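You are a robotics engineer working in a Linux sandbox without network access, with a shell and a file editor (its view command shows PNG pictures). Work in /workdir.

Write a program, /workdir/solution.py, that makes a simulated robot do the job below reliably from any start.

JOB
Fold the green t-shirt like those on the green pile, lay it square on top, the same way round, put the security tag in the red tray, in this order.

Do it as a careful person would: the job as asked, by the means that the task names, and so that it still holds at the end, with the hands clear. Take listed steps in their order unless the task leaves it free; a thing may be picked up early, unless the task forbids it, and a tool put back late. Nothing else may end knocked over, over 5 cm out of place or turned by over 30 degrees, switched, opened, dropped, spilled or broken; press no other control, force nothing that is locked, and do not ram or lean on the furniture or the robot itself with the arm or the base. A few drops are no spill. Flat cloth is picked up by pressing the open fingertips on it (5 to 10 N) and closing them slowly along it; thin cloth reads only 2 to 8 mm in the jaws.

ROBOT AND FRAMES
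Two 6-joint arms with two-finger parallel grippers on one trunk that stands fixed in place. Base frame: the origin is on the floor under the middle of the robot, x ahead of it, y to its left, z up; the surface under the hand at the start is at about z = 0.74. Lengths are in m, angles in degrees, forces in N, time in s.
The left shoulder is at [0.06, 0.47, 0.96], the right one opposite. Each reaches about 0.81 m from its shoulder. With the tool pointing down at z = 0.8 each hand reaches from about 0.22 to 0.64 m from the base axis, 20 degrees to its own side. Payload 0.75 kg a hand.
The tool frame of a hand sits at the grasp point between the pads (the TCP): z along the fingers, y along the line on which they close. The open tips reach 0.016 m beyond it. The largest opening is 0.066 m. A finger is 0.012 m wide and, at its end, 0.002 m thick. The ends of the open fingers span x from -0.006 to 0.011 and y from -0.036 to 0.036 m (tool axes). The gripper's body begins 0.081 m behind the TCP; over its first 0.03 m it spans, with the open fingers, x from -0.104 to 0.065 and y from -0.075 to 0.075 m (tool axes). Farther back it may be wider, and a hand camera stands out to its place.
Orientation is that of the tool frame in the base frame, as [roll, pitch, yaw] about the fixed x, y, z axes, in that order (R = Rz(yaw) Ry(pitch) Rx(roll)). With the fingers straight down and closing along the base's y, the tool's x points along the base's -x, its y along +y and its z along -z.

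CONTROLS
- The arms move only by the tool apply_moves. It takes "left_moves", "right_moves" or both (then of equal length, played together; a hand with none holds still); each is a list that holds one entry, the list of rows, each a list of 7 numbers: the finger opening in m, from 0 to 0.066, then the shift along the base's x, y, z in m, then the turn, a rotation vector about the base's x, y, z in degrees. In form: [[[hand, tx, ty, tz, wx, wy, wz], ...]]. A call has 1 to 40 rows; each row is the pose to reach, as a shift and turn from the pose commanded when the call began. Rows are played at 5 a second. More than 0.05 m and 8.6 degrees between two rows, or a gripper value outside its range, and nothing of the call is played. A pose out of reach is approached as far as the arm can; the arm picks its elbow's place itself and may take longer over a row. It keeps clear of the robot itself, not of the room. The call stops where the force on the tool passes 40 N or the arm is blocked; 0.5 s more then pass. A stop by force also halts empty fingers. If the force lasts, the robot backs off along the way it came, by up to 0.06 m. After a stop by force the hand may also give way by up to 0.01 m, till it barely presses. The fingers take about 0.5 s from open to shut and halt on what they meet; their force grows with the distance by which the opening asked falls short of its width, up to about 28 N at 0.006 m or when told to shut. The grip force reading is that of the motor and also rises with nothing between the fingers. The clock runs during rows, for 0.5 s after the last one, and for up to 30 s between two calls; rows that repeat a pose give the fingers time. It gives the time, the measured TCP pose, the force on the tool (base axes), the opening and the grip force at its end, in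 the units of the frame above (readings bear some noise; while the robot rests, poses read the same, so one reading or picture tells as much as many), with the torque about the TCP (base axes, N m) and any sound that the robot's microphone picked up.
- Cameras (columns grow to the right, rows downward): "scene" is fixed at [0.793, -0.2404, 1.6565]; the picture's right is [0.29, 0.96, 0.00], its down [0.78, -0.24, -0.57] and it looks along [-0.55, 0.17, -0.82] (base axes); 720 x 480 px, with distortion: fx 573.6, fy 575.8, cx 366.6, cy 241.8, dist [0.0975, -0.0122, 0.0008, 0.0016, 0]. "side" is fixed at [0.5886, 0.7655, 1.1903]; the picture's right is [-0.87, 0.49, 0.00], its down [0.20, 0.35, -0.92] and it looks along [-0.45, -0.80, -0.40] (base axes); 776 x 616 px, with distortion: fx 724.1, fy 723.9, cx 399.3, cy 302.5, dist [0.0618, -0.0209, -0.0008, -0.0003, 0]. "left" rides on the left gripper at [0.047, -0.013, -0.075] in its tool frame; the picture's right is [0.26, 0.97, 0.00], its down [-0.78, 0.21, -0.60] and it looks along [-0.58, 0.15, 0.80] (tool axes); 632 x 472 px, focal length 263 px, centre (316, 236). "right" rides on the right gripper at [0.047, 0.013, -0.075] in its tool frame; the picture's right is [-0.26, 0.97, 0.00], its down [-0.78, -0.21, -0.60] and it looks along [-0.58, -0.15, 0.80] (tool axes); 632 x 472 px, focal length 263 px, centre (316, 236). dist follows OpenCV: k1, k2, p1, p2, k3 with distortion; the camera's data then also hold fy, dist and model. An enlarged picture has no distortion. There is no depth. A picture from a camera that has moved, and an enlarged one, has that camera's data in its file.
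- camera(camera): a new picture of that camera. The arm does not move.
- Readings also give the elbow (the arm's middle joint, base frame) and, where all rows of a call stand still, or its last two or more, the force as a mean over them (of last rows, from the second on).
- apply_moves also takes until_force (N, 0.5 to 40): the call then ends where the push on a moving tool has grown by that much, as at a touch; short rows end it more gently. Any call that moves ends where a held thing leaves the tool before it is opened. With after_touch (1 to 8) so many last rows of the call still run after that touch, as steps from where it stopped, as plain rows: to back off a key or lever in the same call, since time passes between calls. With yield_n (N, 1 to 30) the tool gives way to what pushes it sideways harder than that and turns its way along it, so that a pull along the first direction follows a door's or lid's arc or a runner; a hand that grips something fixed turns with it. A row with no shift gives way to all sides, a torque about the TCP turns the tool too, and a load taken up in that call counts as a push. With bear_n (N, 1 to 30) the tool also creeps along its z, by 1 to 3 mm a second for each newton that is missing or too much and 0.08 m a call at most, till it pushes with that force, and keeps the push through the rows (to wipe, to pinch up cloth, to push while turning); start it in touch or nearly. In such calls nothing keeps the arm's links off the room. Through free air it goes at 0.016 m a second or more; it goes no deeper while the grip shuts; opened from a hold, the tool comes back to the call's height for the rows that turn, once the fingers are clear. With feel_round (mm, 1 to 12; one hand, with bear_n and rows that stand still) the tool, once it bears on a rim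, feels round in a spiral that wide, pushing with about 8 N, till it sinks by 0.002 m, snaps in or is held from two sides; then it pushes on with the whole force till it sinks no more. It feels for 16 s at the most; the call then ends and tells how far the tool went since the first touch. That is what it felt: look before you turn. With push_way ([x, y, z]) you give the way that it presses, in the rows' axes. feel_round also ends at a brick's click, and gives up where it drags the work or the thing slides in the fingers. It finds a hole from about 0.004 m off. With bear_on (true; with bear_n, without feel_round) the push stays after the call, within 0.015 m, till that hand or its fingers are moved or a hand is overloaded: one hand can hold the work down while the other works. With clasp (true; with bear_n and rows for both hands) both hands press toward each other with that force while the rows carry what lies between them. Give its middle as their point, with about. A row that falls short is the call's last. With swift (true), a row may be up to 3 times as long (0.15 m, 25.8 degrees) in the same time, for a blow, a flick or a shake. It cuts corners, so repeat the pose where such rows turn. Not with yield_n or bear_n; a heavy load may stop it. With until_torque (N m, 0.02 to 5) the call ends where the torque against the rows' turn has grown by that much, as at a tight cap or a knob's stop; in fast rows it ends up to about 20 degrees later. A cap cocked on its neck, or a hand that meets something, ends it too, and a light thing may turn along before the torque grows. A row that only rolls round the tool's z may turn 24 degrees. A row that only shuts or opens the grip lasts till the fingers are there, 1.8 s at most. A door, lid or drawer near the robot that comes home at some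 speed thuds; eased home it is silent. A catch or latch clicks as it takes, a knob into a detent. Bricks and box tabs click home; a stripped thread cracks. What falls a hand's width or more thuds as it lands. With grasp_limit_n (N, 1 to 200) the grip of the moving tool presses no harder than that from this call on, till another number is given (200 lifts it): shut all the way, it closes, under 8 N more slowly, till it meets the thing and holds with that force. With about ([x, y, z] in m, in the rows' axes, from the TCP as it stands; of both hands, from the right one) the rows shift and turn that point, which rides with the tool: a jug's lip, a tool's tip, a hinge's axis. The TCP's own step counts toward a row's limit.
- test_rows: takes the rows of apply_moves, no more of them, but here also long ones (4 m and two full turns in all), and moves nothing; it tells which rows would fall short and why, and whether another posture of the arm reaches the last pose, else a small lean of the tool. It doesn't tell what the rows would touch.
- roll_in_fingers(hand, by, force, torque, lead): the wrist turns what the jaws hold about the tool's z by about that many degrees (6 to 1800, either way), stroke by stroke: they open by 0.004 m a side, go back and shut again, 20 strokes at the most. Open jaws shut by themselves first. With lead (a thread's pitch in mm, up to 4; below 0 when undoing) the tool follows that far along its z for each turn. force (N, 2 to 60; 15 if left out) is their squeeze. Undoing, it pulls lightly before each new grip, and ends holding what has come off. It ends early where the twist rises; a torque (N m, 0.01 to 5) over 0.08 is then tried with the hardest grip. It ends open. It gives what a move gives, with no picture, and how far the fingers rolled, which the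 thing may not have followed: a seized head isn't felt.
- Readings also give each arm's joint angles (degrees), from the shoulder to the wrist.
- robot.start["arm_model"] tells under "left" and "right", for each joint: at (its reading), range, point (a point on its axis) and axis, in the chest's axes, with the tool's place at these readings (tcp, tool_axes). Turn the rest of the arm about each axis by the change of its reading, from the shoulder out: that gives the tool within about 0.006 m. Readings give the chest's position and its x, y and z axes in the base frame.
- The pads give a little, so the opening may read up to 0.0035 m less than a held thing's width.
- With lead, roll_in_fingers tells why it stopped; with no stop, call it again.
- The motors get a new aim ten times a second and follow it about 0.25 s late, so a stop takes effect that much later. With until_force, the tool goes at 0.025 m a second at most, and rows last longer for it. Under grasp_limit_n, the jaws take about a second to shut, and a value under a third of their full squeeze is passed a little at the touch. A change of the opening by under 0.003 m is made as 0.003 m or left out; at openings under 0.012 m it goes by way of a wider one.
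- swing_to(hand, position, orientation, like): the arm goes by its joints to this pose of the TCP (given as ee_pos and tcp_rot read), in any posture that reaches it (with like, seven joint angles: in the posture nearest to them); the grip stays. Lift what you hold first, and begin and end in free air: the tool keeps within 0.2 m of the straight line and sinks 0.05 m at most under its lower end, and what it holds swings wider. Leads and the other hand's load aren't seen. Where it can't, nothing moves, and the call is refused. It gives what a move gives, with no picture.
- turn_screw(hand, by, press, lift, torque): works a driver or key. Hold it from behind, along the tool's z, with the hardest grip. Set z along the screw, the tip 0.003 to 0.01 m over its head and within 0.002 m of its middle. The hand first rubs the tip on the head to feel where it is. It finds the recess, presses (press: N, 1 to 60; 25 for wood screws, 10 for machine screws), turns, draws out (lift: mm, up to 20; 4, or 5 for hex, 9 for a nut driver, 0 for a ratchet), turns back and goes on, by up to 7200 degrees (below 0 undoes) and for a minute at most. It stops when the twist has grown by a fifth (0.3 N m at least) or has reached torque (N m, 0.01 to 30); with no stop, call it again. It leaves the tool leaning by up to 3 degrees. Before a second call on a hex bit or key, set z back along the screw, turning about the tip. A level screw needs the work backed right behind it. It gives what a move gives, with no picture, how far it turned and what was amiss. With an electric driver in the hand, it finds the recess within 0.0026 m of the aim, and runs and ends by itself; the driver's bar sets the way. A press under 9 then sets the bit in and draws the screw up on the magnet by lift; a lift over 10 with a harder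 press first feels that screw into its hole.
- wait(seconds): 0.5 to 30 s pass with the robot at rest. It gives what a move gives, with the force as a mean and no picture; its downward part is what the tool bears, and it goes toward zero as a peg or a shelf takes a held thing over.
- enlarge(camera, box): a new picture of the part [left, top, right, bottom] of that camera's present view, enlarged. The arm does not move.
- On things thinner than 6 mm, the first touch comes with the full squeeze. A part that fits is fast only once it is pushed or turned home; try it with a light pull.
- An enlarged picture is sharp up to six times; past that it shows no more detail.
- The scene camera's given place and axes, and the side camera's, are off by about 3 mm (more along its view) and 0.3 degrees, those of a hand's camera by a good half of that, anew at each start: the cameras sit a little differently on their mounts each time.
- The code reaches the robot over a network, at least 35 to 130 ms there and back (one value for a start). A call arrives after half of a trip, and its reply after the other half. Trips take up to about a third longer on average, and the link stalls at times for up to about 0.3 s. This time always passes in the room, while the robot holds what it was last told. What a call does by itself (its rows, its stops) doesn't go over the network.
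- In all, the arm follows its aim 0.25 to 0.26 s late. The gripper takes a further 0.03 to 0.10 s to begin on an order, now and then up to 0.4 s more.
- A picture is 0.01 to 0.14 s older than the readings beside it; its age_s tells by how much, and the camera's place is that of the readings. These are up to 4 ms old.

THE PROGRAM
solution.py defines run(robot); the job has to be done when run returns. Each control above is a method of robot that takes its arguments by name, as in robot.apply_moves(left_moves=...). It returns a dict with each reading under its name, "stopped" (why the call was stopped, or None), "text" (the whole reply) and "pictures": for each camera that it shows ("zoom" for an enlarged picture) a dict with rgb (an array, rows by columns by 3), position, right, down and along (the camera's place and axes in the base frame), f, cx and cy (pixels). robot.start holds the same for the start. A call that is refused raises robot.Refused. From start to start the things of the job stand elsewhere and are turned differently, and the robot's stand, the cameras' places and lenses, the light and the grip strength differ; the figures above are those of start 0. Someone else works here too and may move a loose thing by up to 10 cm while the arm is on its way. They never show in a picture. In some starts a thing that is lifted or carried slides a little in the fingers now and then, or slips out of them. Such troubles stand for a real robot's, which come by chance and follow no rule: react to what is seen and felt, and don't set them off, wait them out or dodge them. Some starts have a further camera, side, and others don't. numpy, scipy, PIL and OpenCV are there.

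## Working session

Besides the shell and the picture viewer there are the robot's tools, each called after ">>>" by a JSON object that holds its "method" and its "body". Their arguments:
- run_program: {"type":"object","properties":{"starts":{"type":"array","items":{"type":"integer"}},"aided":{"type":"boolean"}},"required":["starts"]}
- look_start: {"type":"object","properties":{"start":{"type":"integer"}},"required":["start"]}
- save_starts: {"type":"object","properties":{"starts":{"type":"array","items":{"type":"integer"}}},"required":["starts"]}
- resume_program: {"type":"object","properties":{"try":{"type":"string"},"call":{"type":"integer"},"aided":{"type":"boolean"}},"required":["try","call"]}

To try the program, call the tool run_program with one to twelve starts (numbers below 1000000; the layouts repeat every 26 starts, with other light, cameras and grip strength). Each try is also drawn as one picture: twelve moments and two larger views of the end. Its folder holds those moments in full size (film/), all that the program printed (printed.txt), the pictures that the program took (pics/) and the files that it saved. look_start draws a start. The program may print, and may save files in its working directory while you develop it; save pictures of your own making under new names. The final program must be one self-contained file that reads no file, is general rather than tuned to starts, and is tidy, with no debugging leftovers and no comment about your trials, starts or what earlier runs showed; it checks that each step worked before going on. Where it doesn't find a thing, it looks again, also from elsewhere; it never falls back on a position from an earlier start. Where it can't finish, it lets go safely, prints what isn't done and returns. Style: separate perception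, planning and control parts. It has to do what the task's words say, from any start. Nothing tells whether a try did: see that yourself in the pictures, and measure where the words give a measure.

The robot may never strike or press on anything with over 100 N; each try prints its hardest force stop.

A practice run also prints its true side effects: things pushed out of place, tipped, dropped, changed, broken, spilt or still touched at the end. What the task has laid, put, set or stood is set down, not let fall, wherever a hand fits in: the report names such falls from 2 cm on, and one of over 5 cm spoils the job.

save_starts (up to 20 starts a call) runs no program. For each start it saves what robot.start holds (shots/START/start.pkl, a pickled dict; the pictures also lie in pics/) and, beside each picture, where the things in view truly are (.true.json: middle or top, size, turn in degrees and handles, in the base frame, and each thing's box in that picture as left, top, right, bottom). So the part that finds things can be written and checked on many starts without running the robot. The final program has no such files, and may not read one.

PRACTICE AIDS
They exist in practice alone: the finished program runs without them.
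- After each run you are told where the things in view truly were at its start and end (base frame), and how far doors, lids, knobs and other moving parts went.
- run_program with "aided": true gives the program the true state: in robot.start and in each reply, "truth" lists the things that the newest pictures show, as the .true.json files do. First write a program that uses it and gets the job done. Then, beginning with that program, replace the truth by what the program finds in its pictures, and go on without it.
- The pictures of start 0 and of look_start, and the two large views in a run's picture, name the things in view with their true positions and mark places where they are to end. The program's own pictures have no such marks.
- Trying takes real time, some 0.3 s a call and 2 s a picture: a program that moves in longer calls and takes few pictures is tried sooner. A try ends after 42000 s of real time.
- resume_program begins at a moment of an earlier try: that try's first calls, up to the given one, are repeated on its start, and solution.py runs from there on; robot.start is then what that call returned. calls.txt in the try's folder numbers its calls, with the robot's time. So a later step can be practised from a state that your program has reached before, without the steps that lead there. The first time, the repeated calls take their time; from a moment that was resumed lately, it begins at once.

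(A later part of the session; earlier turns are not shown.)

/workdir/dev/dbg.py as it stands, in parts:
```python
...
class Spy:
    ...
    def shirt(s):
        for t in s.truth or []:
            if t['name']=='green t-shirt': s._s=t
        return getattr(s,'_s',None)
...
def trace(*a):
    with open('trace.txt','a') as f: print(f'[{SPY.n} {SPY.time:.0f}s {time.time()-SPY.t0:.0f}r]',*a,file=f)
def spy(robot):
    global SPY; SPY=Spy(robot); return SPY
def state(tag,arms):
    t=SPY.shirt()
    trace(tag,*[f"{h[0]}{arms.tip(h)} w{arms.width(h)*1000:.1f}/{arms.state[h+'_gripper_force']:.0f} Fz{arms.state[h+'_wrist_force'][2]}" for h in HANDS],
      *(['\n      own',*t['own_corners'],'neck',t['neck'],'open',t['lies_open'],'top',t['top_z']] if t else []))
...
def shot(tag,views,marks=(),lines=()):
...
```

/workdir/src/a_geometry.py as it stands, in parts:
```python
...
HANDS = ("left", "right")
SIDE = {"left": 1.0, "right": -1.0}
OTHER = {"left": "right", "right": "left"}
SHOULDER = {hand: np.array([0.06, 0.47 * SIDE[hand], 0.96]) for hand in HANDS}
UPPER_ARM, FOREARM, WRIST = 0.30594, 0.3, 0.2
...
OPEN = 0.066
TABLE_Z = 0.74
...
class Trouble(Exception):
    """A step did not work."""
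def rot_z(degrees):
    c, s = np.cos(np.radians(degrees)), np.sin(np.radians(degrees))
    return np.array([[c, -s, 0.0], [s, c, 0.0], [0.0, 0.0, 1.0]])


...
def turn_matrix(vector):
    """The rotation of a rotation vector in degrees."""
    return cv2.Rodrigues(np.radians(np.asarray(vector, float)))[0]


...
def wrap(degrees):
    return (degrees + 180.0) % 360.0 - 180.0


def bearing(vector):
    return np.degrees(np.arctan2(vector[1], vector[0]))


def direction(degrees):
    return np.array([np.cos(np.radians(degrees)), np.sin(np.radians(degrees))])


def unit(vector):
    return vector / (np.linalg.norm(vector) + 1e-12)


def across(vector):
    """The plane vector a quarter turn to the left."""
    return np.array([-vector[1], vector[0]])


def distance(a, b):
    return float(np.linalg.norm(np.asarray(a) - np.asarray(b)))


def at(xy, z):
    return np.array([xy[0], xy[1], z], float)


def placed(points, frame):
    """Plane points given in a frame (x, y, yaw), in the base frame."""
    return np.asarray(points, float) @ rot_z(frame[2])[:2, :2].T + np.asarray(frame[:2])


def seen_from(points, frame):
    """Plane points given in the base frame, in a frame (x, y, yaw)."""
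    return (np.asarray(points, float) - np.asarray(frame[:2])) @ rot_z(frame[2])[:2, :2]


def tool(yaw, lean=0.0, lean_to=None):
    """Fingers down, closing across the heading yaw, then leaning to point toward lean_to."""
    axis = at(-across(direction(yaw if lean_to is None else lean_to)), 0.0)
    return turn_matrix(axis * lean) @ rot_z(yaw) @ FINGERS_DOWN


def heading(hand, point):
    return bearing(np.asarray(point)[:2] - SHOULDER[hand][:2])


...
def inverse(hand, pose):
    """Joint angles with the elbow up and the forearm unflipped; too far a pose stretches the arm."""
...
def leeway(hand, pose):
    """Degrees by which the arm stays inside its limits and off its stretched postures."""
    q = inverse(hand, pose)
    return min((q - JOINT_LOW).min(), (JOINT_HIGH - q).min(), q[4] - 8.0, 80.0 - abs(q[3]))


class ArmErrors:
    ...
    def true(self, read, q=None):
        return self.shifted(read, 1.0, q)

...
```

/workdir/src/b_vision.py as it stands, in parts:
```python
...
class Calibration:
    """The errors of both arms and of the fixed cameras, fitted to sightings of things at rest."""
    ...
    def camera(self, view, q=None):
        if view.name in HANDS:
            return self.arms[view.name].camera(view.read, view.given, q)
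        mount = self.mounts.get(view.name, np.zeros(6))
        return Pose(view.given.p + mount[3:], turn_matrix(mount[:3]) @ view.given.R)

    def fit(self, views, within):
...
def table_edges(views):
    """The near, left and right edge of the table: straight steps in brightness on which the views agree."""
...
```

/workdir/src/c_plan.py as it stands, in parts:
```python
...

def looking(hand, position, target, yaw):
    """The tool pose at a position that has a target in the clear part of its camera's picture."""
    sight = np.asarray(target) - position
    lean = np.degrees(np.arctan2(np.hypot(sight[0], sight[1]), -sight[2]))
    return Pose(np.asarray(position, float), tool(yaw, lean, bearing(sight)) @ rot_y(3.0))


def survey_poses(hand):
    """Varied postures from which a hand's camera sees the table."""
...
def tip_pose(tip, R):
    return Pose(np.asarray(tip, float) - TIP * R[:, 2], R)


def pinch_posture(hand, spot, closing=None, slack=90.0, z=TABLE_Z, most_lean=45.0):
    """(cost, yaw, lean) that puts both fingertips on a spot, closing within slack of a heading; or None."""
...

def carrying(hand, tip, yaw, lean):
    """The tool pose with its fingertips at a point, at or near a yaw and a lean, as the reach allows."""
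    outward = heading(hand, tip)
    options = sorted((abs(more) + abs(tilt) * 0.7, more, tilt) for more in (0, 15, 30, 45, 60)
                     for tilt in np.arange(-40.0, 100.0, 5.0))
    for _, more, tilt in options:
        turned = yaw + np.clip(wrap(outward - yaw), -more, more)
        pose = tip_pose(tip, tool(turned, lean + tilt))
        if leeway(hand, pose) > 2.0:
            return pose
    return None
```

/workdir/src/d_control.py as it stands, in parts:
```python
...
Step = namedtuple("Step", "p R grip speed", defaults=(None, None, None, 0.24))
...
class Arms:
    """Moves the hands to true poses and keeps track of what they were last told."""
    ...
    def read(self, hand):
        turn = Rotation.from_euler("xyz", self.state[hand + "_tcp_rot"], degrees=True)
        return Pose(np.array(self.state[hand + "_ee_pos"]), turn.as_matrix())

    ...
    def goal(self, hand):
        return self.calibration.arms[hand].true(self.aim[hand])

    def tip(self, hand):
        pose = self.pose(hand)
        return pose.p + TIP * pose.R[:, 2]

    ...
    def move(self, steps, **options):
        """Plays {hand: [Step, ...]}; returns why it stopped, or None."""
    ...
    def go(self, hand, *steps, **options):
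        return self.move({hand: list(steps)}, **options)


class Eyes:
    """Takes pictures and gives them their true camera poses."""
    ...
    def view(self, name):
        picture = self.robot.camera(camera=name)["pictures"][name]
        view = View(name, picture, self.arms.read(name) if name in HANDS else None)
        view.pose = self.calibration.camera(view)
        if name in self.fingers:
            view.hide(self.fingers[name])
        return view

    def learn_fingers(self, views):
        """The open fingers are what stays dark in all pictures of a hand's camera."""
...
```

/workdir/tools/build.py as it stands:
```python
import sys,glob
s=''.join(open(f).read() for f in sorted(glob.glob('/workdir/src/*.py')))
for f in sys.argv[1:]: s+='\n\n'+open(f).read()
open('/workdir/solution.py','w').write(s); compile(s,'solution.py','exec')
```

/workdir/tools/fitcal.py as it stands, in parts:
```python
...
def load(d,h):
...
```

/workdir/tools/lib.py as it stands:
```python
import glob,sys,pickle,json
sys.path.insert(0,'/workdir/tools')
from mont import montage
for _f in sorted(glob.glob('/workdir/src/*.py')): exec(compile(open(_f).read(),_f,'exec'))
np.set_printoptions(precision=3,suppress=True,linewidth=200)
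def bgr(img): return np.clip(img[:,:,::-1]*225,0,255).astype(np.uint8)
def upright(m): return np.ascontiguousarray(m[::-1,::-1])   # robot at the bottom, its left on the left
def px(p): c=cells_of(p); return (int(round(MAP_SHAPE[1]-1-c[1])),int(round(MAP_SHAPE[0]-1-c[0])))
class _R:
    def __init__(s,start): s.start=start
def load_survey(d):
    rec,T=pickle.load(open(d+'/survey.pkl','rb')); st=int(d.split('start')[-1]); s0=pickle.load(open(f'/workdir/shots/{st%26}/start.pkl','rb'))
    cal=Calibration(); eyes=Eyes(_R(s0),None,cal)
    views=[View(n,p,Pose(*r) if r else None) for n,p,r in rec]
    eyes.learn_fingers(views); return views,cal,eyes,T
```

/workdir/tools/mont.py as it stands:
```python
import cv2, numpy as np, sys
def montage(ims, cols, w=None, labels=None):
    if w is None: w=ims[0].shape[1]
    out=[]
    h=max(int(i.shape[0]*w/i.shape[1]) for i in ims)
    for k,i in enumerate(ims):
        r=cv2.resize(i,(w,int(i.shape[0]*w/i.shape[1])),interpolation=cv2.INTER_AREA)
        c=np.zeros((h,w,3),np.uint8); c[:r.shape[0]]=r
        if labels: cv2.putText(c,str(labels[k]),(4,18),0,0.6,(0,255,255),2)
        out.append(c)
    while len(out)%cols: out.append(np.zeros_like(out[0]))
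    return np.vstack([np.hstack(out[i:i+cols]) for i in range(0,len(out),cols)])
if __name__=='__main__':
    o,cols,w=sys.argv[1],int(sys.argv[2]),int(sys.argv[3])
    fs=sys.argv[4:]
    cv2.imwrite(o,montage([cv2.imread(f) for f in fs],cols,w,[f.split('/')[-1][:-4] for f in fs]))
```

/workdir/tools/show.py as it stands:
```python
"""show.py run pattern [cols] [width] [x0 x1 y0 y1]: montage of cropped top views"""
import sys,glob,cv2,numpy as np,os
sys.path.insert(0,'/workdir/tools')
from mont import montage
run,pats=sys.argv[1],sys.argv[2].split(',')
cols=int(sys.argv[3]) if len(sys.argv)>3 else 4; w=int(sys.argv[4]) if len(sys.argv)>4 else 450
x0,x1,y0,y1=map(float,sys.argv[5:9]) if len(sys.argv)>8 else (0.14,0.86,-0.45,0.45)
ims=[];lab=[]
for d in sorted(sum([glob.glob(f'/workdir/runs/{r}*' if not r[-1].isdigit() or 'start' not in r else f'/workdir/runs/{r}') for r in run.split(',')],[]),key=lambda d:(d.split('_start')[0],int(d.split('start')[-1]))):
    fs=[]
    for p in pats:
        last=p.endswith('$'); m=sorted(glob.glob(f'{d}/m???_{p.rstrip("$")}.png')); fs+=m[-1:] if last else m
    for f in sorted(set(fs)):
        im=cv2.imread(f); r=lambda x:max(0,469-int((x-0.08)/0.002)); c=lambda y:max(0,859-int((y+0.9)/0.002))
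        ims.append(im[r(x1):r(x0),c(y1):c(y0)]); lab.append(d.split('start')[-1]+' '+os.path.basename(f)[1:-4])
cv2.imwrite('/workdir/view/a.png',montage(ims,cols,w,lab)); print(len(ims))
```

View /workdir/view/a.png

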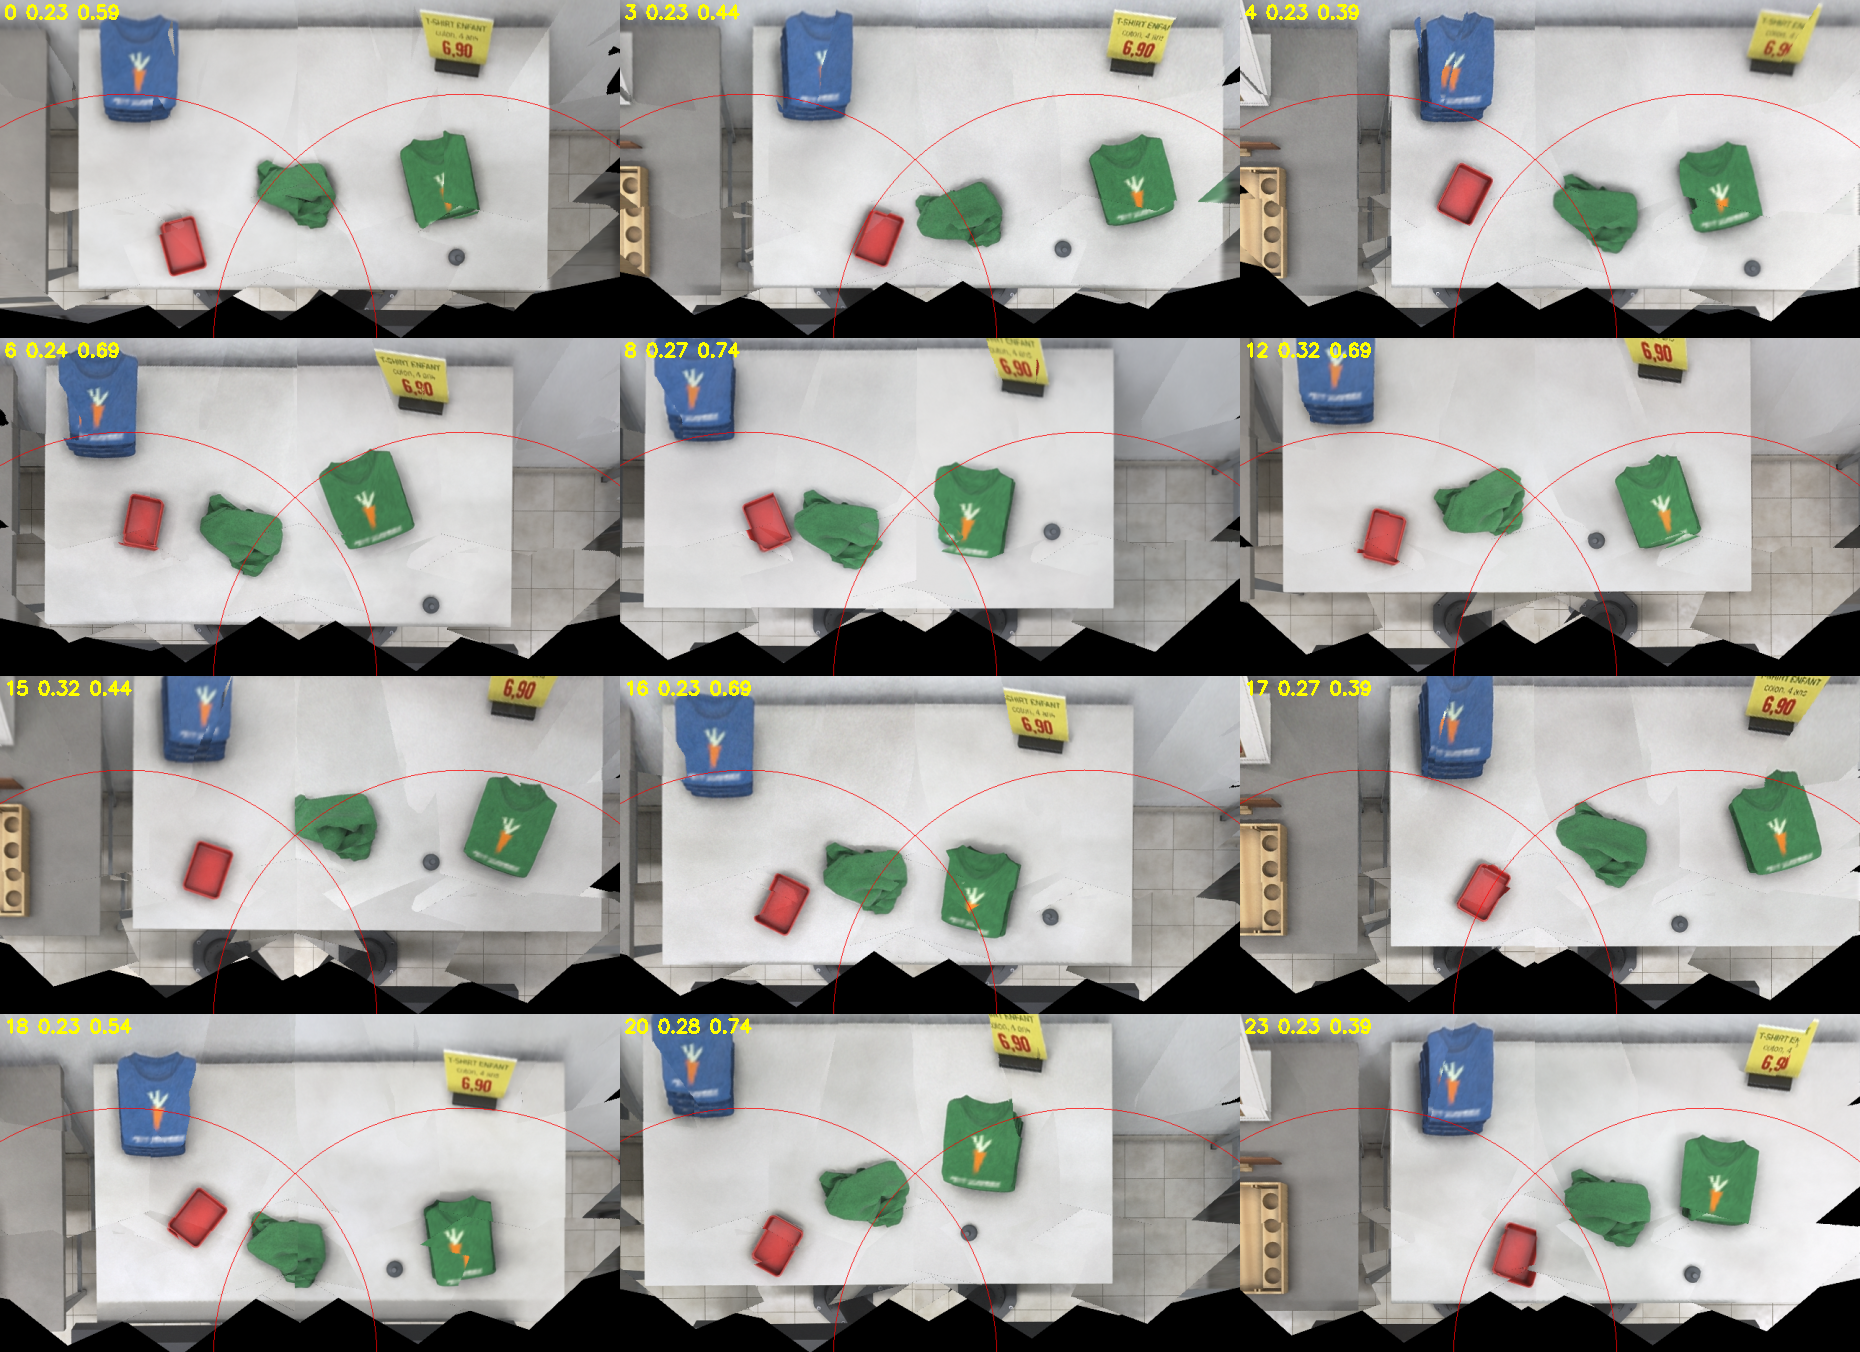

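```bash
cd /workdir && python3 - <<'E'
s=open('src/c_plan.py').read()
i=s.index('def carrying')
s=s[:i]+'''def carrying(hand, tip, yaw, lean=0.0, lean_to=None):
    """The pose with the fingertips at a point, leaning outward from the one wished as far as the reach asks."""
    wish, outward = tool(yaw, lean, lean_to), heading(hand, tip)
    best, most = None, -np.inf
    for tilt in sorted(np.arange(-40.0, 111.0, 5.0), key=abs):
        pose = tip_pose(tip, turn_matrix(at(-across(direction(outward)), 0.0) * tilt) @ wish)
        room = min(leeway(hand, pose), 1000.0 * (clearance(pose) - TABLE_Z))
        if room > 3.0:
            return pose
        shortfall = room - 1000.0 * max(0.0, distance(pose.p - WRIST * pose.R[:, 2], SHOULDER[hand]) - 0.6)
        if shortfall > most:
            best, most = pose, shortfall
    return best


def clearance(pose):
    """The height of the lowest point of the gripper's body and camera."""
    return float((GRIPPER_BODY @ pose.R[2]).min() + pose.p[2])
'''
s=s.replace('def looking(','''GRIPPER_BODY = np.array([[x, y, -0.081] for x in (-0.104, 0.065) for y in (-0.075, 0.075)]
                        + [[0.07, y, -0.06] for y in (-0.035, 0.035)])


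def looking(''',1)
open('src/c_plan.py','w').write(s)
E
cat > dev/common.py <<'E'
def begin(robot):
    robot=spy(robot); cal=Calibration(); arms=Arms(robot,cal); eyes=Eyes(robot,arms,cal); views=[]
    for k,(L,R) in enumerate(zip(survey_poses('left'),survey_poses('right'))):
        arms.move({'left':[Step(L.p,L.R,OPEN)],'right':[Step(R.p,R.R,OPEN)]})
        views+=[eyes.view(n) for n in HANDS+(tuple(eyes.fixed) if k==3 else ())]
    eyes.learn_fingers(views); cal.fit(views,0.09)
    trace('cal',cal.error,[cal.arms[h].values.round(4).tolist() for h in HANDS]); shot('start',views)
    return robot,cal,arms,eyes,views
def S(pose,grip=None,speed=0.24): return Step(pose.p,pose.R,grip,speed)
YAW={}
def pinch(arms,jobs,opening=0.05,force=6,z=TABLE_Z):
    """jobs: hand -> (spot,closing,slack)"""
    J={}
    for h,(s,c,sl) in jobs.items():
        r=pinch_posture(h,s,c,sl,z) or pinch_posture(h,s,c,90,z)
        if r is None: raise Trouble(f'no reach {h} {s}')
        J[h]=(s,r[1],r[2]); YAW[h]=r[1]
    trace('pinch',J)
    arms.move({h:[S(carrying(h,at(s,z+0.09),y,l),opening),S(tip_pose(at(s,z+0.035),tool(y,l)))] for h,(s,y,l) in J.items()})
    arms.move({h:[S(tip_pose(at(s,z+0.003),tool(y,l)),None,0.12)] for h,(s,y,l) in J.items()}); state('down',arms)
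    arms.move({h:[Step(grip=g*opening) for g in (1,1,0.75,0.5,0.25,0,0)] for h in J},bear_n=force,push_way=[0,0,-1]); state('pinched',arms)
def carry(arms,paths,speed=0.24,lean=None):
    arms.move({h:[S(carrying(h,np.array(p,float),YAW[h],*(lean or {}).get(h,())),None,speed) for p in ps] for h,ps in paths.items()})
def release(arms,hands,opening=0.03,away=(0,0)):
    arms.move({k:[Step(grip=opening),Step(),S(carrying(k,arms.tip(k)+at(away,0.03),YAW[k]))._replace(R=None,p=arms.goal(k).p+at(away,0.03)),S(carrying(k,arms.tip(k)+at(away,0.12),YAW[k]))] for k in hands})
def overview(arms,eyes,tag,hands=HANDS,cy=0.0,places=((0.30,0.36),(0.44,0.6))):
    views=[]
    for px_,tx in places:
        arms.move({h:[S(looking(h,np.array([px_,cy+SIDE[h]*0.17,1.10]),at((tx,cy+SIDE[h]*0.09),TABLE_Z),0),OPEN)] for h in hands})
        views+=[eyes.view(h) for h in hands]
    views+=[eyes.view('scene')]; shot(tag,views); state(tag,arms); return views
def move_tray(arms,frm,to):
    h='left'; side=across(direction(frm[2])); sg=np.sign(side[1]); yaw=wrap(frm[2]*2)/2; turn=wrap((to[2]-frm[2])*2)/2
    a=frm[:2]+sg*side*0.047; b=to[:2]+rot_z(turn)[:2,:2]@(sg*side*0.047); z=TABLE_Z+0.013
    arms.go(h,S(carrying(h,at(a,z+0.1),yaw),0.04),S(carrying(h,at(a,z+0.04),yaw)),S(carrying(h,at(a,z),yaw),None,0.1))
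    arms.go(h,Step(grip=0.0),Step(),grasp_limit_n=12); state('tray held',arms)
    arms.go(h,S(carrying(h,at(a,z+0.012),yaw),None,0.1),S(carrying(h,at(b,z+0.012),yaw+turn),None,0.2),S(carrying(h,at(b,z),yaw+turn),None,0.1)); state('tray set',arms)
    arms.go(h,Step(grip=0.035),Step(),S(carrying(h,at(b,z+0.06),yaw+turn)),S(carrying(h,at(b,z+0.16),yaw+turn)),grasp_limit_n=200)
def truth_of(robot,name):
    return [t for t in robot.truth if t['name']==name and 'centre' in t]
E
cat > dev/e5.py <<'E'
def frame_of(robot):
    t=robot.shirt(); oc=np.array(t['own_corners'])[:,:2]; hem=(oc[0]+oc[1])/2
    return np.r_[hem,bearing(np.array(t['neck'][:2])-hem)]
def corners(robot,h,f):
    oc=np.array(robot.shirt()['own_corners'])[:,:2]; v=seen_from(oc,f)[:,1]*SIDE[h]
    return oc[int(np.argmax(v[:2]))],oc[2+int(np.argmax(v[2:]))]
def arc(a,b,top,n=6,z0=TABLE_Z+0.008,z1=TABLE_Z+0.014):
    return [at(a+(b-a)*(1-np.cos(np.pi*k/n))/2,z0+(z1-z0)*k/n+top*np.sin(np.pi*k/n)) for k in range(1,n+1)]
def run(robot):
    robot,cal,arms,eyes,views=begin(robot)
    near,left,_=table_edges(views); tray=np.array(cal.things['tray'])
    variant=int(round(robot.shirt()['centre'][0]*1000))%2; trace('variant',variant,near,left,tray)
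    pile=truth_of(robot,'folded green t-shirt')
    move_tray(arms,tray,np.array([max(near+0.11,0.33),min(left-0.07,0.45),0.0]))
    t=robot.shirt(); c=np.array(t['centre']); oc=np.array(t['own_corners'])
    ang=bearing(oc[2]-oc[0])-85.6; g=(c+rot_z(ang)@[0.062,0.085,0])[:2]
    h='left' if pinch_posture('left',g,most_lean=30) else 'right'; o=OTHER[h]; sd=SIDE[h]; y0=-0.03 if left<0.45 else 0.0
    P=looking(o,np.array([0.33,-sd*0.33,1.1]),at((0.45,-sd*0.2),TABLE_Z),0); arms.go(o,S(P))
    pinch(arms,{h:(g,None,90)}); X=0.48
    carry(arms,{h:[at(g,0.9),(X,-sd*0.1,1.23),(X,-sd*0.12,1.19),(X,sd*0.05,0.98),(X,sd*0.27,0.80)]}); state('laid',arms)
    shot('line',[eyes.view(o),eyes.view('scene')])
    oc=np.array(robot.shirt()['own_corners']); g=oc[3][:2]; g=g+0.015*unit(np.array(robot.shirt()['neck'][:2])-g)
    pinch(arms,{o:(g,None,90)}); W=0.22
    def both(*ps): carry(arms,{k:[(x,y0+SIDE[k]*w,z) for x,w,z in ps] for k in HANDS})
    both((0.48,W-0.02,0.95),(0.55,W,1.12),(0.70,W,1.1),(0.56,W,0.93),(0.33,W,0.76)); state('spread',arms)
    release(arms,HANDS); overview(arms,eyes,'stretch',cy=y0)
    oc=np.array(robot.shirt()['own_corners'])[:2,:2]; oc=oc[np.argsort(-oc[:,1])]; e=unit(oc[0]-oc[1]); n=across(e)
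    pinch(arms,{k:(oc[i]-SIDE[k]*e*0.018+n*0.015,None,90) for i,k in enumerate(HANDS)},0.04)
    W=distance(arms.tip('left'),arms.tip('right'))/2; W=max(W,0.138); x1=max(near+0.03,0.27)+0.015
    both((0.58,W,0.9),(0.6,W,1.19),(0.73,W,1.19),(0.73,W,1.19)); state('hang',arms); eyes.view('scene')
    both((0.73,W,1.13),(0.52,W,0.93),(x1+0.03,W,0.77),(x1,W,0.752))
    release(arms,HANDS); overview(arms,eyes,'flat',cy=y0)
    f=frame_of(robot); V=0.095; mirror=lambda p,s:placed(seen_from(p,f)*[1,-1]+[0,2*s*V],f); a=direction(f[2])
    for h in HANDS:
        s=SIDE[h]; o=OTHER[h]; hem,cuff=corners(robot,h,f); n=across(a)*s
        cuff=cuff-n*0.015; hem=hem-n*0.010+a*0.015
        if variant:
            pinch(arms,{h:(cuff,f[2]+90,30),o:(hem-n*0.003,None,90)},0.036)
            p,q=arms.tip(h)[:2],arms.tip(o)[:2]
            carry(arms,{h:arc(p,mirror(p,s),0.7*distance(p,mirror(p,s))/2),o:arc(q,mirror(q,s),0.8*distance(q,mirror(q,s))/2)},0.16); state('over',arms)
            release(arms,HANDS)
        else:
            pinch(arms,{h:(cuff,f[2]+90,30)},0.036); p=arms.tip(h)[:2]
            carry(arms,{h:arc(p,mirror(p,s),0.7*distance(p,mirror(p,s))/2)},0.16); state('over',arms)
            release(arms,[h]); overview(arms,eyes,'sleeve',cy=y0,places=((0.36,0.46),))
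            hem=corners(robot,h,f)[0]; goal=placed([0.015,s*0.045],f)
            if seen_from(hem,f)[1]*s>0.06:
                pinch(arms,{h:(hem-n*0.010+a*0.015,f[2]+90,30)},0.036); p=arms.tip(h)[:2]
                carry(arms,{h:arc(p,goal,0.04)},0.16); release(arms,[h])
        overview(arms,eyes,'side',cy=y0,places=((0.36,0.46),))
E
python3 tools/build.py dev/dbg.py dev/common.py dev/e5.py && python3 - <<'E'
exec(open('tools/lib.py').read())
for p,y in (((0.48,-0.1,1.23),-30),((0.73,0.14,1.19),-30),((0.73,0.14,1.13),0),((0.27,0.14,0.75),-30),((0.53,-0.04,0.755),0),((0.33,0.5,0.753),0),((0.33,0.5,0.91),0),((0.62,0.085,0.76),-90)):
    P=carrying('left',np.array(p),y); print(p,inverse('left',P).round(),round(leeway('left',P)),np.degrees(np.arccos(-P.R[2,2])).round(),round(clearance(P),3))
for s in range(26):
    for f in glob.glob(f'shots/{s}/pics/*scene.true.json'):
        print(s,[int(round(t['centre'][0]*1000))%2 for t in json.load(open(f))['things'] if t['name']=='green t-shirt'],end='; ')
E
```

```text
(0.48, -0.1, 1.23) [-54.  35.  32.  -0.  38. -24.] 18 75.0 1.169
(0.73, 0.14, 1.19) [-26.  43.  31.  -0.  27.   4.] 17 80.0 1.132
(0.73, 0.14, 1.13) [-26.  44.  32.   0.  34. -26.] 18 70.0 1.077
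(0.27, 0.14, 0.75) [-58.  29. 111.   0.  40. -28.] 32 0.0 0.826
(0.53, -0.04, 0.755) [-47.  62.  51.   0.  32. -47.] 6 35.0 0.775
(0.33, 0.5, 0.753) [  6.  15. 138.   0.  27.   6.] 19 0.0 0.829
(0.33, 0.5, 0.91) [  6. -10. 128.   0.  62.   6.] 42 0.0 0.986
(0.62, 0.085, 0.76) [-35.  61.  50.   0.  39.  55.] 7 30.0 0.792
0 [1]; 1 [0]; 2 [0]; 3 [1]; 4 [1]; 5 [0]; 6 [0]; 7 [1]; 8 [1]; 9 [1]; 10 [1]; 11 [1]; 12 [1]; 13 [1]; 14 [0]; 15 [0]; 16 [1]; 17 [1]; 18 [1]; 19 [1]; 20 [1]; 21 [1]; 22 [1]; 23 [1]; 24 [0]; 25 [1]; 
```

```bash
cd /workdir && cat > tools/mock.py <<'E'
"""Plays solution.py on an ideal robot with canned pictures: catches Python errors and row limits."""
import pickle,sys,os,json,glob,numpy as np
from scipy.spatial.transform import Rotation as Ro
st=int(sys.argv[1]) if len(sys.argv)>1 else 0
G={}; exec(compile(open('/workdir/solution.py').read(),'solution.py','exec'),G)
rec,T=pickle.load(open(glob.glob(f'/workdir/runs/006_start{st}/survey.pkl')[0],'rb'))
class M:
    class Refused(Exception): pass
    def __init__(s):
        s.start=pickle.load(open(f'/workdir/shots/{st}/start.pkl','rb')); s.s={k:v for k,v in s.start.items() if k!='pictures'}; s.rec=list(rec); s.t=0
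        s.truth=json.load(open(f'/workdir/shots/{st}/pics/000_scene.true.json'))['things']; s.start['truth']=s.truth; s.last={}
    def camera(s,camera):
        for i,r in enumerate(s.rec):
            if r[0]==camera: s.last[camera]=s.rec.pop(i)[1]; break
        return {'pictures':{camera:s.last.get(camera,s.start['pictures'].get(camera))},'truth':s.truth}
    def apply_moves(s,**k):
        n=set()
        for h in ('left','right'):
            if h+'_moves' in k:
                rows=np.array(k[h+'_moves'][0]); n.add(len(rows)); assert 1<=len(rows)<=40
                P=np.vstack([np.zeros(3),rows[:,1:4]]); R=Ro.from_rotvec(np.vstack([np.zeros(3),rows[:,4:]]),degrees=True)
                assert np.linalg.norm(np.diff(P,axis=0),axis=1).max()<=0.05 and np.degrees((R[1:]*R[:-1].inv()).magnitude()).max()<=8.6 and 0<=rows[:,0].min() and rows[:,0].max()<=0.066
                p0=np.array(s.s[h+'_ee_pos']); R0=Ro.from_euler('xyz',s.s[h+'_tcp_rot'],degrees=True)
                bad=[(i,round(G['leeway'](h,G['Pose'](p0+P[i],(R[i]*R0).as_matrix())))) for i in range(1,len(P))]; bad=[b for b in bad if b[1]<-1]
                if bad: print('reach',h,(p0+P[-1]).round(2),bad[:6])
                s.s[h+'_ee_pos']=list(p0+P[-1]); s.s[h+'_tcp_rot']=list((R[-1]*R0).as_euler('xyz',degrees=True)); s.s[h+'_width']=max(rows[-1,0],0.004); s.s[h+'_gripper_force']=28*(rows[-1,0]==0)
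        assert len(n)==1; s.t+=0.2*n.pop()+0.6
        return dict(s.s,stopped=None,time_s=s.t,text='')
    def wait(s,seconds): s.t+=seconds; return dict(s.s,stopped=None,time_s=s.t,text='')
os.makedirs('/tmp/mock',exist_ok=True); os.chdir('/tmp/mock'); os.system('rm -f /tmp/mock/*'); m=M(); G['run'](m); print('ok',m.t)
E
python3 tools/mock.py 0; python3 tools/mock.py 15 | tail -3
```

```text
reach left [ 0.63 -0.07  0.76] [(8, -2), (9, -6), (10, -12), (11, -18), (12, -22)]
reach right [ 0.67 -0.03  0.76] [(11, -4), (12, -8)]
reach left [ 0.63 -0.07  0.88] [(1, -22), (2, -22), (3, -19), (4, -8)]
reach right [ 0.68 -0.04  0.88] [(1, -8), (2, -8), (3, -3)]
ok 97.8Traceback (most recent call last):
  File "/workdir/tools/mock.py", line 30, in <module>
    os.makedirs('/tmp/mock',exist_ok=True); os.chdir('/tmp/mock'); os.system('rm -f /tmp/mock/*'); m=M(); G['run'](m); print('ok',m.t)
                                                                                                          ~~~~~~~~^^^
  File "solution.py", line 791, in run
    pinch(arms,{h:(g,None,90)}); X=0.48
    ~~~~~^^^^^^^^^^^^^^^^^^^^^^
  File "solution.py", line 746, in pinch
    if r is None: raise Trouble(f'no reach {h} {s}')
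                  ^^^^^^^^^^^^^^^^^^^^^^^^^^^^^^^^^^
Trouble: no reach right [ 0.659 -0.012]
```

>>> {"method": "run_program", "body": {"starts": [0,7,13,22,2,5,14,24], "aided": true}}

```text
start 0: the program ran to its end; ended at 127 s after 78 calls; force stops 0; side effects: none; picture: runs/008_start0/film.png
truly, at the start (base frame, m): green t-shirt middle [0.485, 0.009, 0.768], its own corners (two of the hem, then the upper outer ends) [[0.538, -0.048, 0.742], [0.448, -0.013, 0.741], [0.547, 0.069, 0.741], [0.531, 0.026, 0.777]], the middle of its top edge [0.521, 0.035, 0.769], 22% lying open; security tag middle [0.309, -0.448, 0.751], turned 12.0 degrees; red tray top [0.339, 0.314, 0.744], turned 105.0 degrees; red tray middle [0.339, 0.314, 0.755], turned -75.0 degrees; folded green t-shirt middle [0.516, -0.397, 0.792], turned -78.0 degrees
truly, at the end (base frame, m): green t-shirt middle [0.433, 0.025, 0.749], its own corners (two of the hem, then the upper outer ends) [[0.321, -0.053, 0.749], [0.302, 0.1, 0.746], [0.548, 0.072, 0.759], [0.569, -0.047, 0.753]], the middle of its top edge [0.62, 0.046, 0.742], 57% lying open; security tag middle [0.309, -0.448, 0.751], turned 12.0 degrees; red tray top [0.336, 0.449, 0.744], turned 90.0 degrees; folded green t-shirt middle [0.516, -0.397, 0.792], turned -78.0 degrees; folded green t-shirt middle [0.523, -0.399, 0.771], turned -77.0 degrees; folded green t-shirt middle [0.527, -0.391, 0.75], turned -79.0 degrees; red tray middle [0.336, 0.449, 0.755], turned -90.0 degrees

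start 7: the program ran to its end; ended at 124 s after 78 calls; force stops 0; side effects: none; picture: runs/008_start7/film.png
truly, at the start (base frame, m): green t-shirt middle [0.425, -0.086, 0.768], its own corners (two of the hem, then the upper outer ends) [[0.463, -0.154, 0.742], [0.385, -0.098, 0.741], [0.501, -0.042, 0.741], [0.475, -0.08, 0.776]], the middle of its top edge [0.467, -0.069, 0.769], 22% lying open; security tag middle [0.281, -0.292, 0.751], turned 52.0 degrees; red tray top [0.403, 0.283, 0.744], turned 98.0 degrees; red tray middle [0.403, 0.283, 0.755], turned -82.0 degrees; folded green t-shirt middle [0.5, -0.465, 0.792], turned -74.0 degrees; folded green t-shirt middle [0.506, -0.469, 0.771], turned -73.0 degrees; folded green t-shirt middle [0.51, -0.46, 0.75], turned -75.0 degrees
truly, at the end (base frame, m): green t-shirt middle [0.435, 0.033, 0.749], its own corners (two of the hem, then the upper outer ends) [[0.333, -0.06, 0.747], [0.303, 0.131, 0.746], [0.538, 0.062, 0.749], [0.57, -0.051, 0.754]], the middle of its top edge [0.624, 0.053, 0.742], 54% lying open; security tag middle [0.281, -0.292, 0.751], turned 52.0 degrees; red tray top [0.35, 0.414, 0.744], turned 90.0 degrees; red tray middle [0.35, 0.414, 0.755], turned -90.0 degrees; folded green t-shirt middle [0.5, -0.465, 0.792], turned -74.0 degrees

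start 13: the program ran to its end; ended at 121 s after 78 calls; force stops 0; side effects: none; picture: runs/008_start13/film.png
truly, at the start (base frame, m): green t-shirt middle [0.483, -0.13, 0.768], its own corners (two of the hem, then the upper outer ends) [[0.53, -0.193, 0.742], [0.444, -0.148, 0.741], [0.552, -0.077, 0.741], [0.531, -0.118, 0.776]], the middle of its top edge [0.522, -0.109, 0.769], 22% lying open; security tag middle [0.268, -0.407, 0.751], turned 156.0 degrees; red tray top [0.484, 0.155, 0.744], turned 72.0 degrees; red tray middle [0.484, 0.155, 0.755], turned -108.0 degrees; folded green t-shirt middle [0.586, -0.432, 0.792], turned -101.0 degrees; folded green t-shirt middle [0.588, -0.447, 0.771], turned -100.0 degrees; folded green t-shirt middle [0.594, -0.44, 0.75], turned -103.0 degrees
truly, at the end (base frame, m): green t-shirt middle [0.412, -0.059, 0.749], its own corners (two of the hem, then the upper outer ends) [[0.332, 0.076, 0.752], [0.284, -0.125, 0.745], [0.451, -0.204, 0.745], [0.538, -0.013, 0.766]], the middle of its top edge [0.579, -0.065, 0.742], 59% lying open; security tag middle [0.268, -0.407, 0.751], turned 156.0 degrees; red tray top [0.349, 0.419, 0.744], turned 90.0 degrees; red tray middle [0.349, 0.419, 0.755], turned -90.0 degrees; folded blue t-shirt middle [0.79, 0.335, 0.812], turned -90.0 degrees; folded blue t-shirt middle [0.793, 0.339, 0.791], turned -89.0 degrees

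start 22: the program ran to its end; ended at 139 s after 78 calls; force stops 0; side effects: none; picture: runs/008_start22/film.png
truly, at the start (base frame, m): green t-shirt middle [0.429, -0.072, 0.768], its own corners (two of the hem, then the upper outer ends) [[0.497, -0.11, 0.742], [0.401, -0.103, 0.741], [0.471, 0.005, 0.741], [0.469, -0.041, 0.776]], the middle of its top edge [0.456, -0.036, 0.769], 22% lying open; security tag middle [0.399, -0.483, 0.751], turned 101.0 degrees; red tray top [0.499, 0.248, 0.744], turned 73.0 degrees; folded green t-shirt middle [0.583, -0.388, 0.792], turned -95.0 degrees; folded green t-shirt middle [0.586, -0.398, 0.771], turned -94.0 degrees; folded green t-shirt middle [0.592, -0.395, 0.75], turned -97.0 degrees; red tray middle [0.499, 0.248, 0.755], turned -107.0 degrees
truly, at the end (base frame, m): green t-shirt middle [0.456, 0.008, 0.75], its own corners (two of the hem, then the upper outer ends) [[0.346, -0.119, 0.75], [0.312, 0.099, 0.758], [0.571, -0.001, 0.755], [0.552, 0.046, 0.766]], the middle of its top edge [0.644, 0.024, 0.744], 48% lying open; security tag middle [0.399, -0.483, 0.751], turned 101.0 degrees; red tray top [0.346, 0.421, 0.744], turned 89.0 degrees; red tray middle [0.346, 0.421, 0.755], turned -91.0 degrees; folded green t-shirt middle [0.583, -0.388, 0.792], turned -95.0 degrees

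start 2: the program ran to its end; ended at 160 s after 96 calls; force stops 0; side effects: none; picture: runs/008_start2/film.png
truly, at the start (base frame, m): green t-shirt middle [0.466, -0.165, 0.768], its own corners (two of the hem, then the upper outer ends) [[0.532, -0.205, 0.742], [0.437, -0.196, 0.741], [0.51, -0.089, 0.741], [0.506, -0.135, 0.776]], the middle of its top edge [0.494, -0.13, 0.769], 22% lying open; security tag middle [0.322, -0.432, 0.751], turned 81.0 degrees; red tray top [0.49, 0.141, 0.744], turned 120.0 degrees; red tray middle [0.49, 0.141, 0.755], turned -60.0 degrees; folded green t-shirt middle [0.567, -0.529, 0.792], turned -106.0 degrees; folded green t-shirt middle [0.567, -0.541, 0.771], turned -105.0 degrees; folded green t-shirt middle [0.574, -0.535, 0.75], turned -107.0 degrees
truly, at the end (base frame, m): green t-shirt middle [0.475, -0.048, 0.748], its own corners (two of the hem, then the upper outer ends) [[0.334, 0.125, 0.765], [0.318, -0.055, 0.763], [0.564, -0.177, 0.752], [0.612, 0.045, 0.752]], the middle of its top edge [0.656, -0.098, 0.742], 68% lying open; security tag middle [0.322, -0.432, 0.751], turned 81.0 degrees; red tray top [0.381, 0.324, 0.744], turned 90.0 degrees; red tray middle [0.381, 0.324, 0.755], turned -90.0 degrees

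start 5: the program ran to its end; ended at 168 s after 96 calls; force stops 0; side effects: none; picture: runs/008_start5/film.png
truly, at the start (base frame, m): green t-shirt middle [0.514, -0.091, 0.768], its own corners (two of the hem, then the upper outer ends) [[0.576, -0.138, 0.742], [0.482, -0.119, 0.741], [0.565, -0.021, 0.741], [0.557, -0.066, 0.776]], the middle of its top edge [0.545, -0.06, 0.769], 22% lying open; security tag middle [0.303, -0.31, 0.751], turned -161.0 degrees; red tray top [0.417, 0.186, 0.744], turned 83.0 degrees; red tray middle [0.417, 0.186, 0.755], turned -97.0 degrees
truly, at the end (base frame, m): green t-shirt middle [0.407, 0.032, 0.75], its own corners (two of the hem, then the upper outer ends) [[0.301, -0.056, 0.768], [0.281, 0.068, 0.754], [0.477, 0.149, 0.741], [0.493, 0.046, 0.758]], the middle of its top edge [0.591, 0.071, 0.742], 50% lying open; security tag middle [0.303, -0.31, 0.751], turned -161.0 degrees; red tray top [0.346, 0.42, 0.744], turned 90.0 degrees; red tray middle [0.346, 0.42, 0.755], turned -90.0 degrees

start 14: the program ran to its end; ended at 127 s after 91 calls; force stops 0; side effects: none; picture: runs/008_start14/film.png
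truly, at the start (base frame, m): green t-shirt middle [0.418, -0.068, 0.768], its own corners (two of the hem, then the upper outer ends) [[0.484, -0.108, 0.742], [0.389, -0.098, 0.741], [0.462, 0.008, 0.741], [0.458, -0.038, 0.776]], the middle of its top edge [0.446, -0.033, 0.769], 22% lying open; security tag middle [0.351, -0.372, 0.751], turned -168.0 degrees; red tray top [0.377, 0.199, 0.744], turned 127.0 degrees; red tray middle [0.377, 0.199, 0.755], turned -53.0 degrees; folded green t-shirt middle [0.541, -0.498, 0.792], turned -79.0 degrees; folded green t-shirt middle [0.547, -0.499, 0.771], turned -78.0 degrees; folded green t-shirt middle [0.552, -0.492, 0.75], turned -80.0 degrees
truly, at the end (base frame, m): green t-shirt middle [0.436, 0.009, 0.749], its own corners (two of the hem, then the upper outer ends) [[0.277, -0.051, 0.758], [0.3, 0.039, 0.775], [0.529, 0.01, 0.757], [0.527, 0.03, 0.755]], the middle of its top edge [0.628, 0.016, 0.743], 47% lying open; security tag middle [0.351, -0.372, 0.751], turned -168.0 degrees; red tray top [0.339, 0.419, 0.744], turned 90.0 degrees; red tray middle [0.339, 0.419, 0.755], turned -90.0 degrees

start 24: the program ran to its end; ended at 156 s after 96 calls; force stops 0; side effects: none; picture: runs/008_start24/film.png
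truly, at the start (base frame, m): green t-shirt middle [0.452, 0.067, 0.768], its own corners (two of the hem, then the upper outer ends) [[0.49, -0.001, 0.742], [0.412, 0.055, 0.741], [0.528, 0.11, 0.741], [0.502, 0.073, 0.777]], the middle of its top edge [0.494, 0.083, 0.769], 22% lying open; security tag middle [0.257, -0.436, 0.751], turned -49.0 degrees; red tray top [0.371, 0.301, 0.744], turned 87.0 degrees; folded green t-shirt middle [0.452, -0.36, 0.792], turned -61.0 degrees; folded green t-shirt middle [0.458, -0.369, 0.771], turned -60.0 degrees; folded green t-shirt middle [0.46, -0.361, 0.75], turned -63.0 degrees; red tray middle [0.371, 0.301, 0.755], turned -93.0 degrees
truly, at the end (base frame, m): green t-shirt middle [0.443, -0.013, 0.75], its own corners (two of the hem, then the upper outer ends) [[0.277, -0.045, 0.769], [0.29, 0.045, 0.755], [0.544, -0.033, 0.761], [0.553, -0.112, 0.755]], the middle of its top edge [0.636, 0.002, 0.742], 51% lying open; security tag middle [0.257, -0.436, 0.751], turned -49.0 degrees; red tray top [0.341, 0.438, 0.744], turned 90.0 degrees; folded green t-shirt middle [0.452, -0.36, 0.792], turned -61.0 degrees; folded green t-shirt middle [0.458, -0.369, 0.771], turned -60.0 degrees; folded green t-shirt middle [0.46, -0.361, 0.75], turned -63.0 degrees; red tray middle [0.341, 0.438, 0.755], turned -90.0 degrees
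```

```bash
cd /workdir && tail -n 2 runs/008_start5/trace.txt; python3 tools/show.py 008 stretch,flat,side 8 240 0.18 0.78 -0.3 0.3
```

```text
[96 168s 1140r] side l[0.365 0.164 1.084] w65.9/0 Fz-0.2 r[ 0.367 -0.162  1.078] w65.9/0 Fz-4.7 
      own [0.301, -0.056, 0.768] [0.281, 0.068, 0.754] [0.477, 0.149, 0.741] [0.493, 0.046, 0.758] neck [0.591, 0.071, 0.742] open 0.5 top 0.786
32
```

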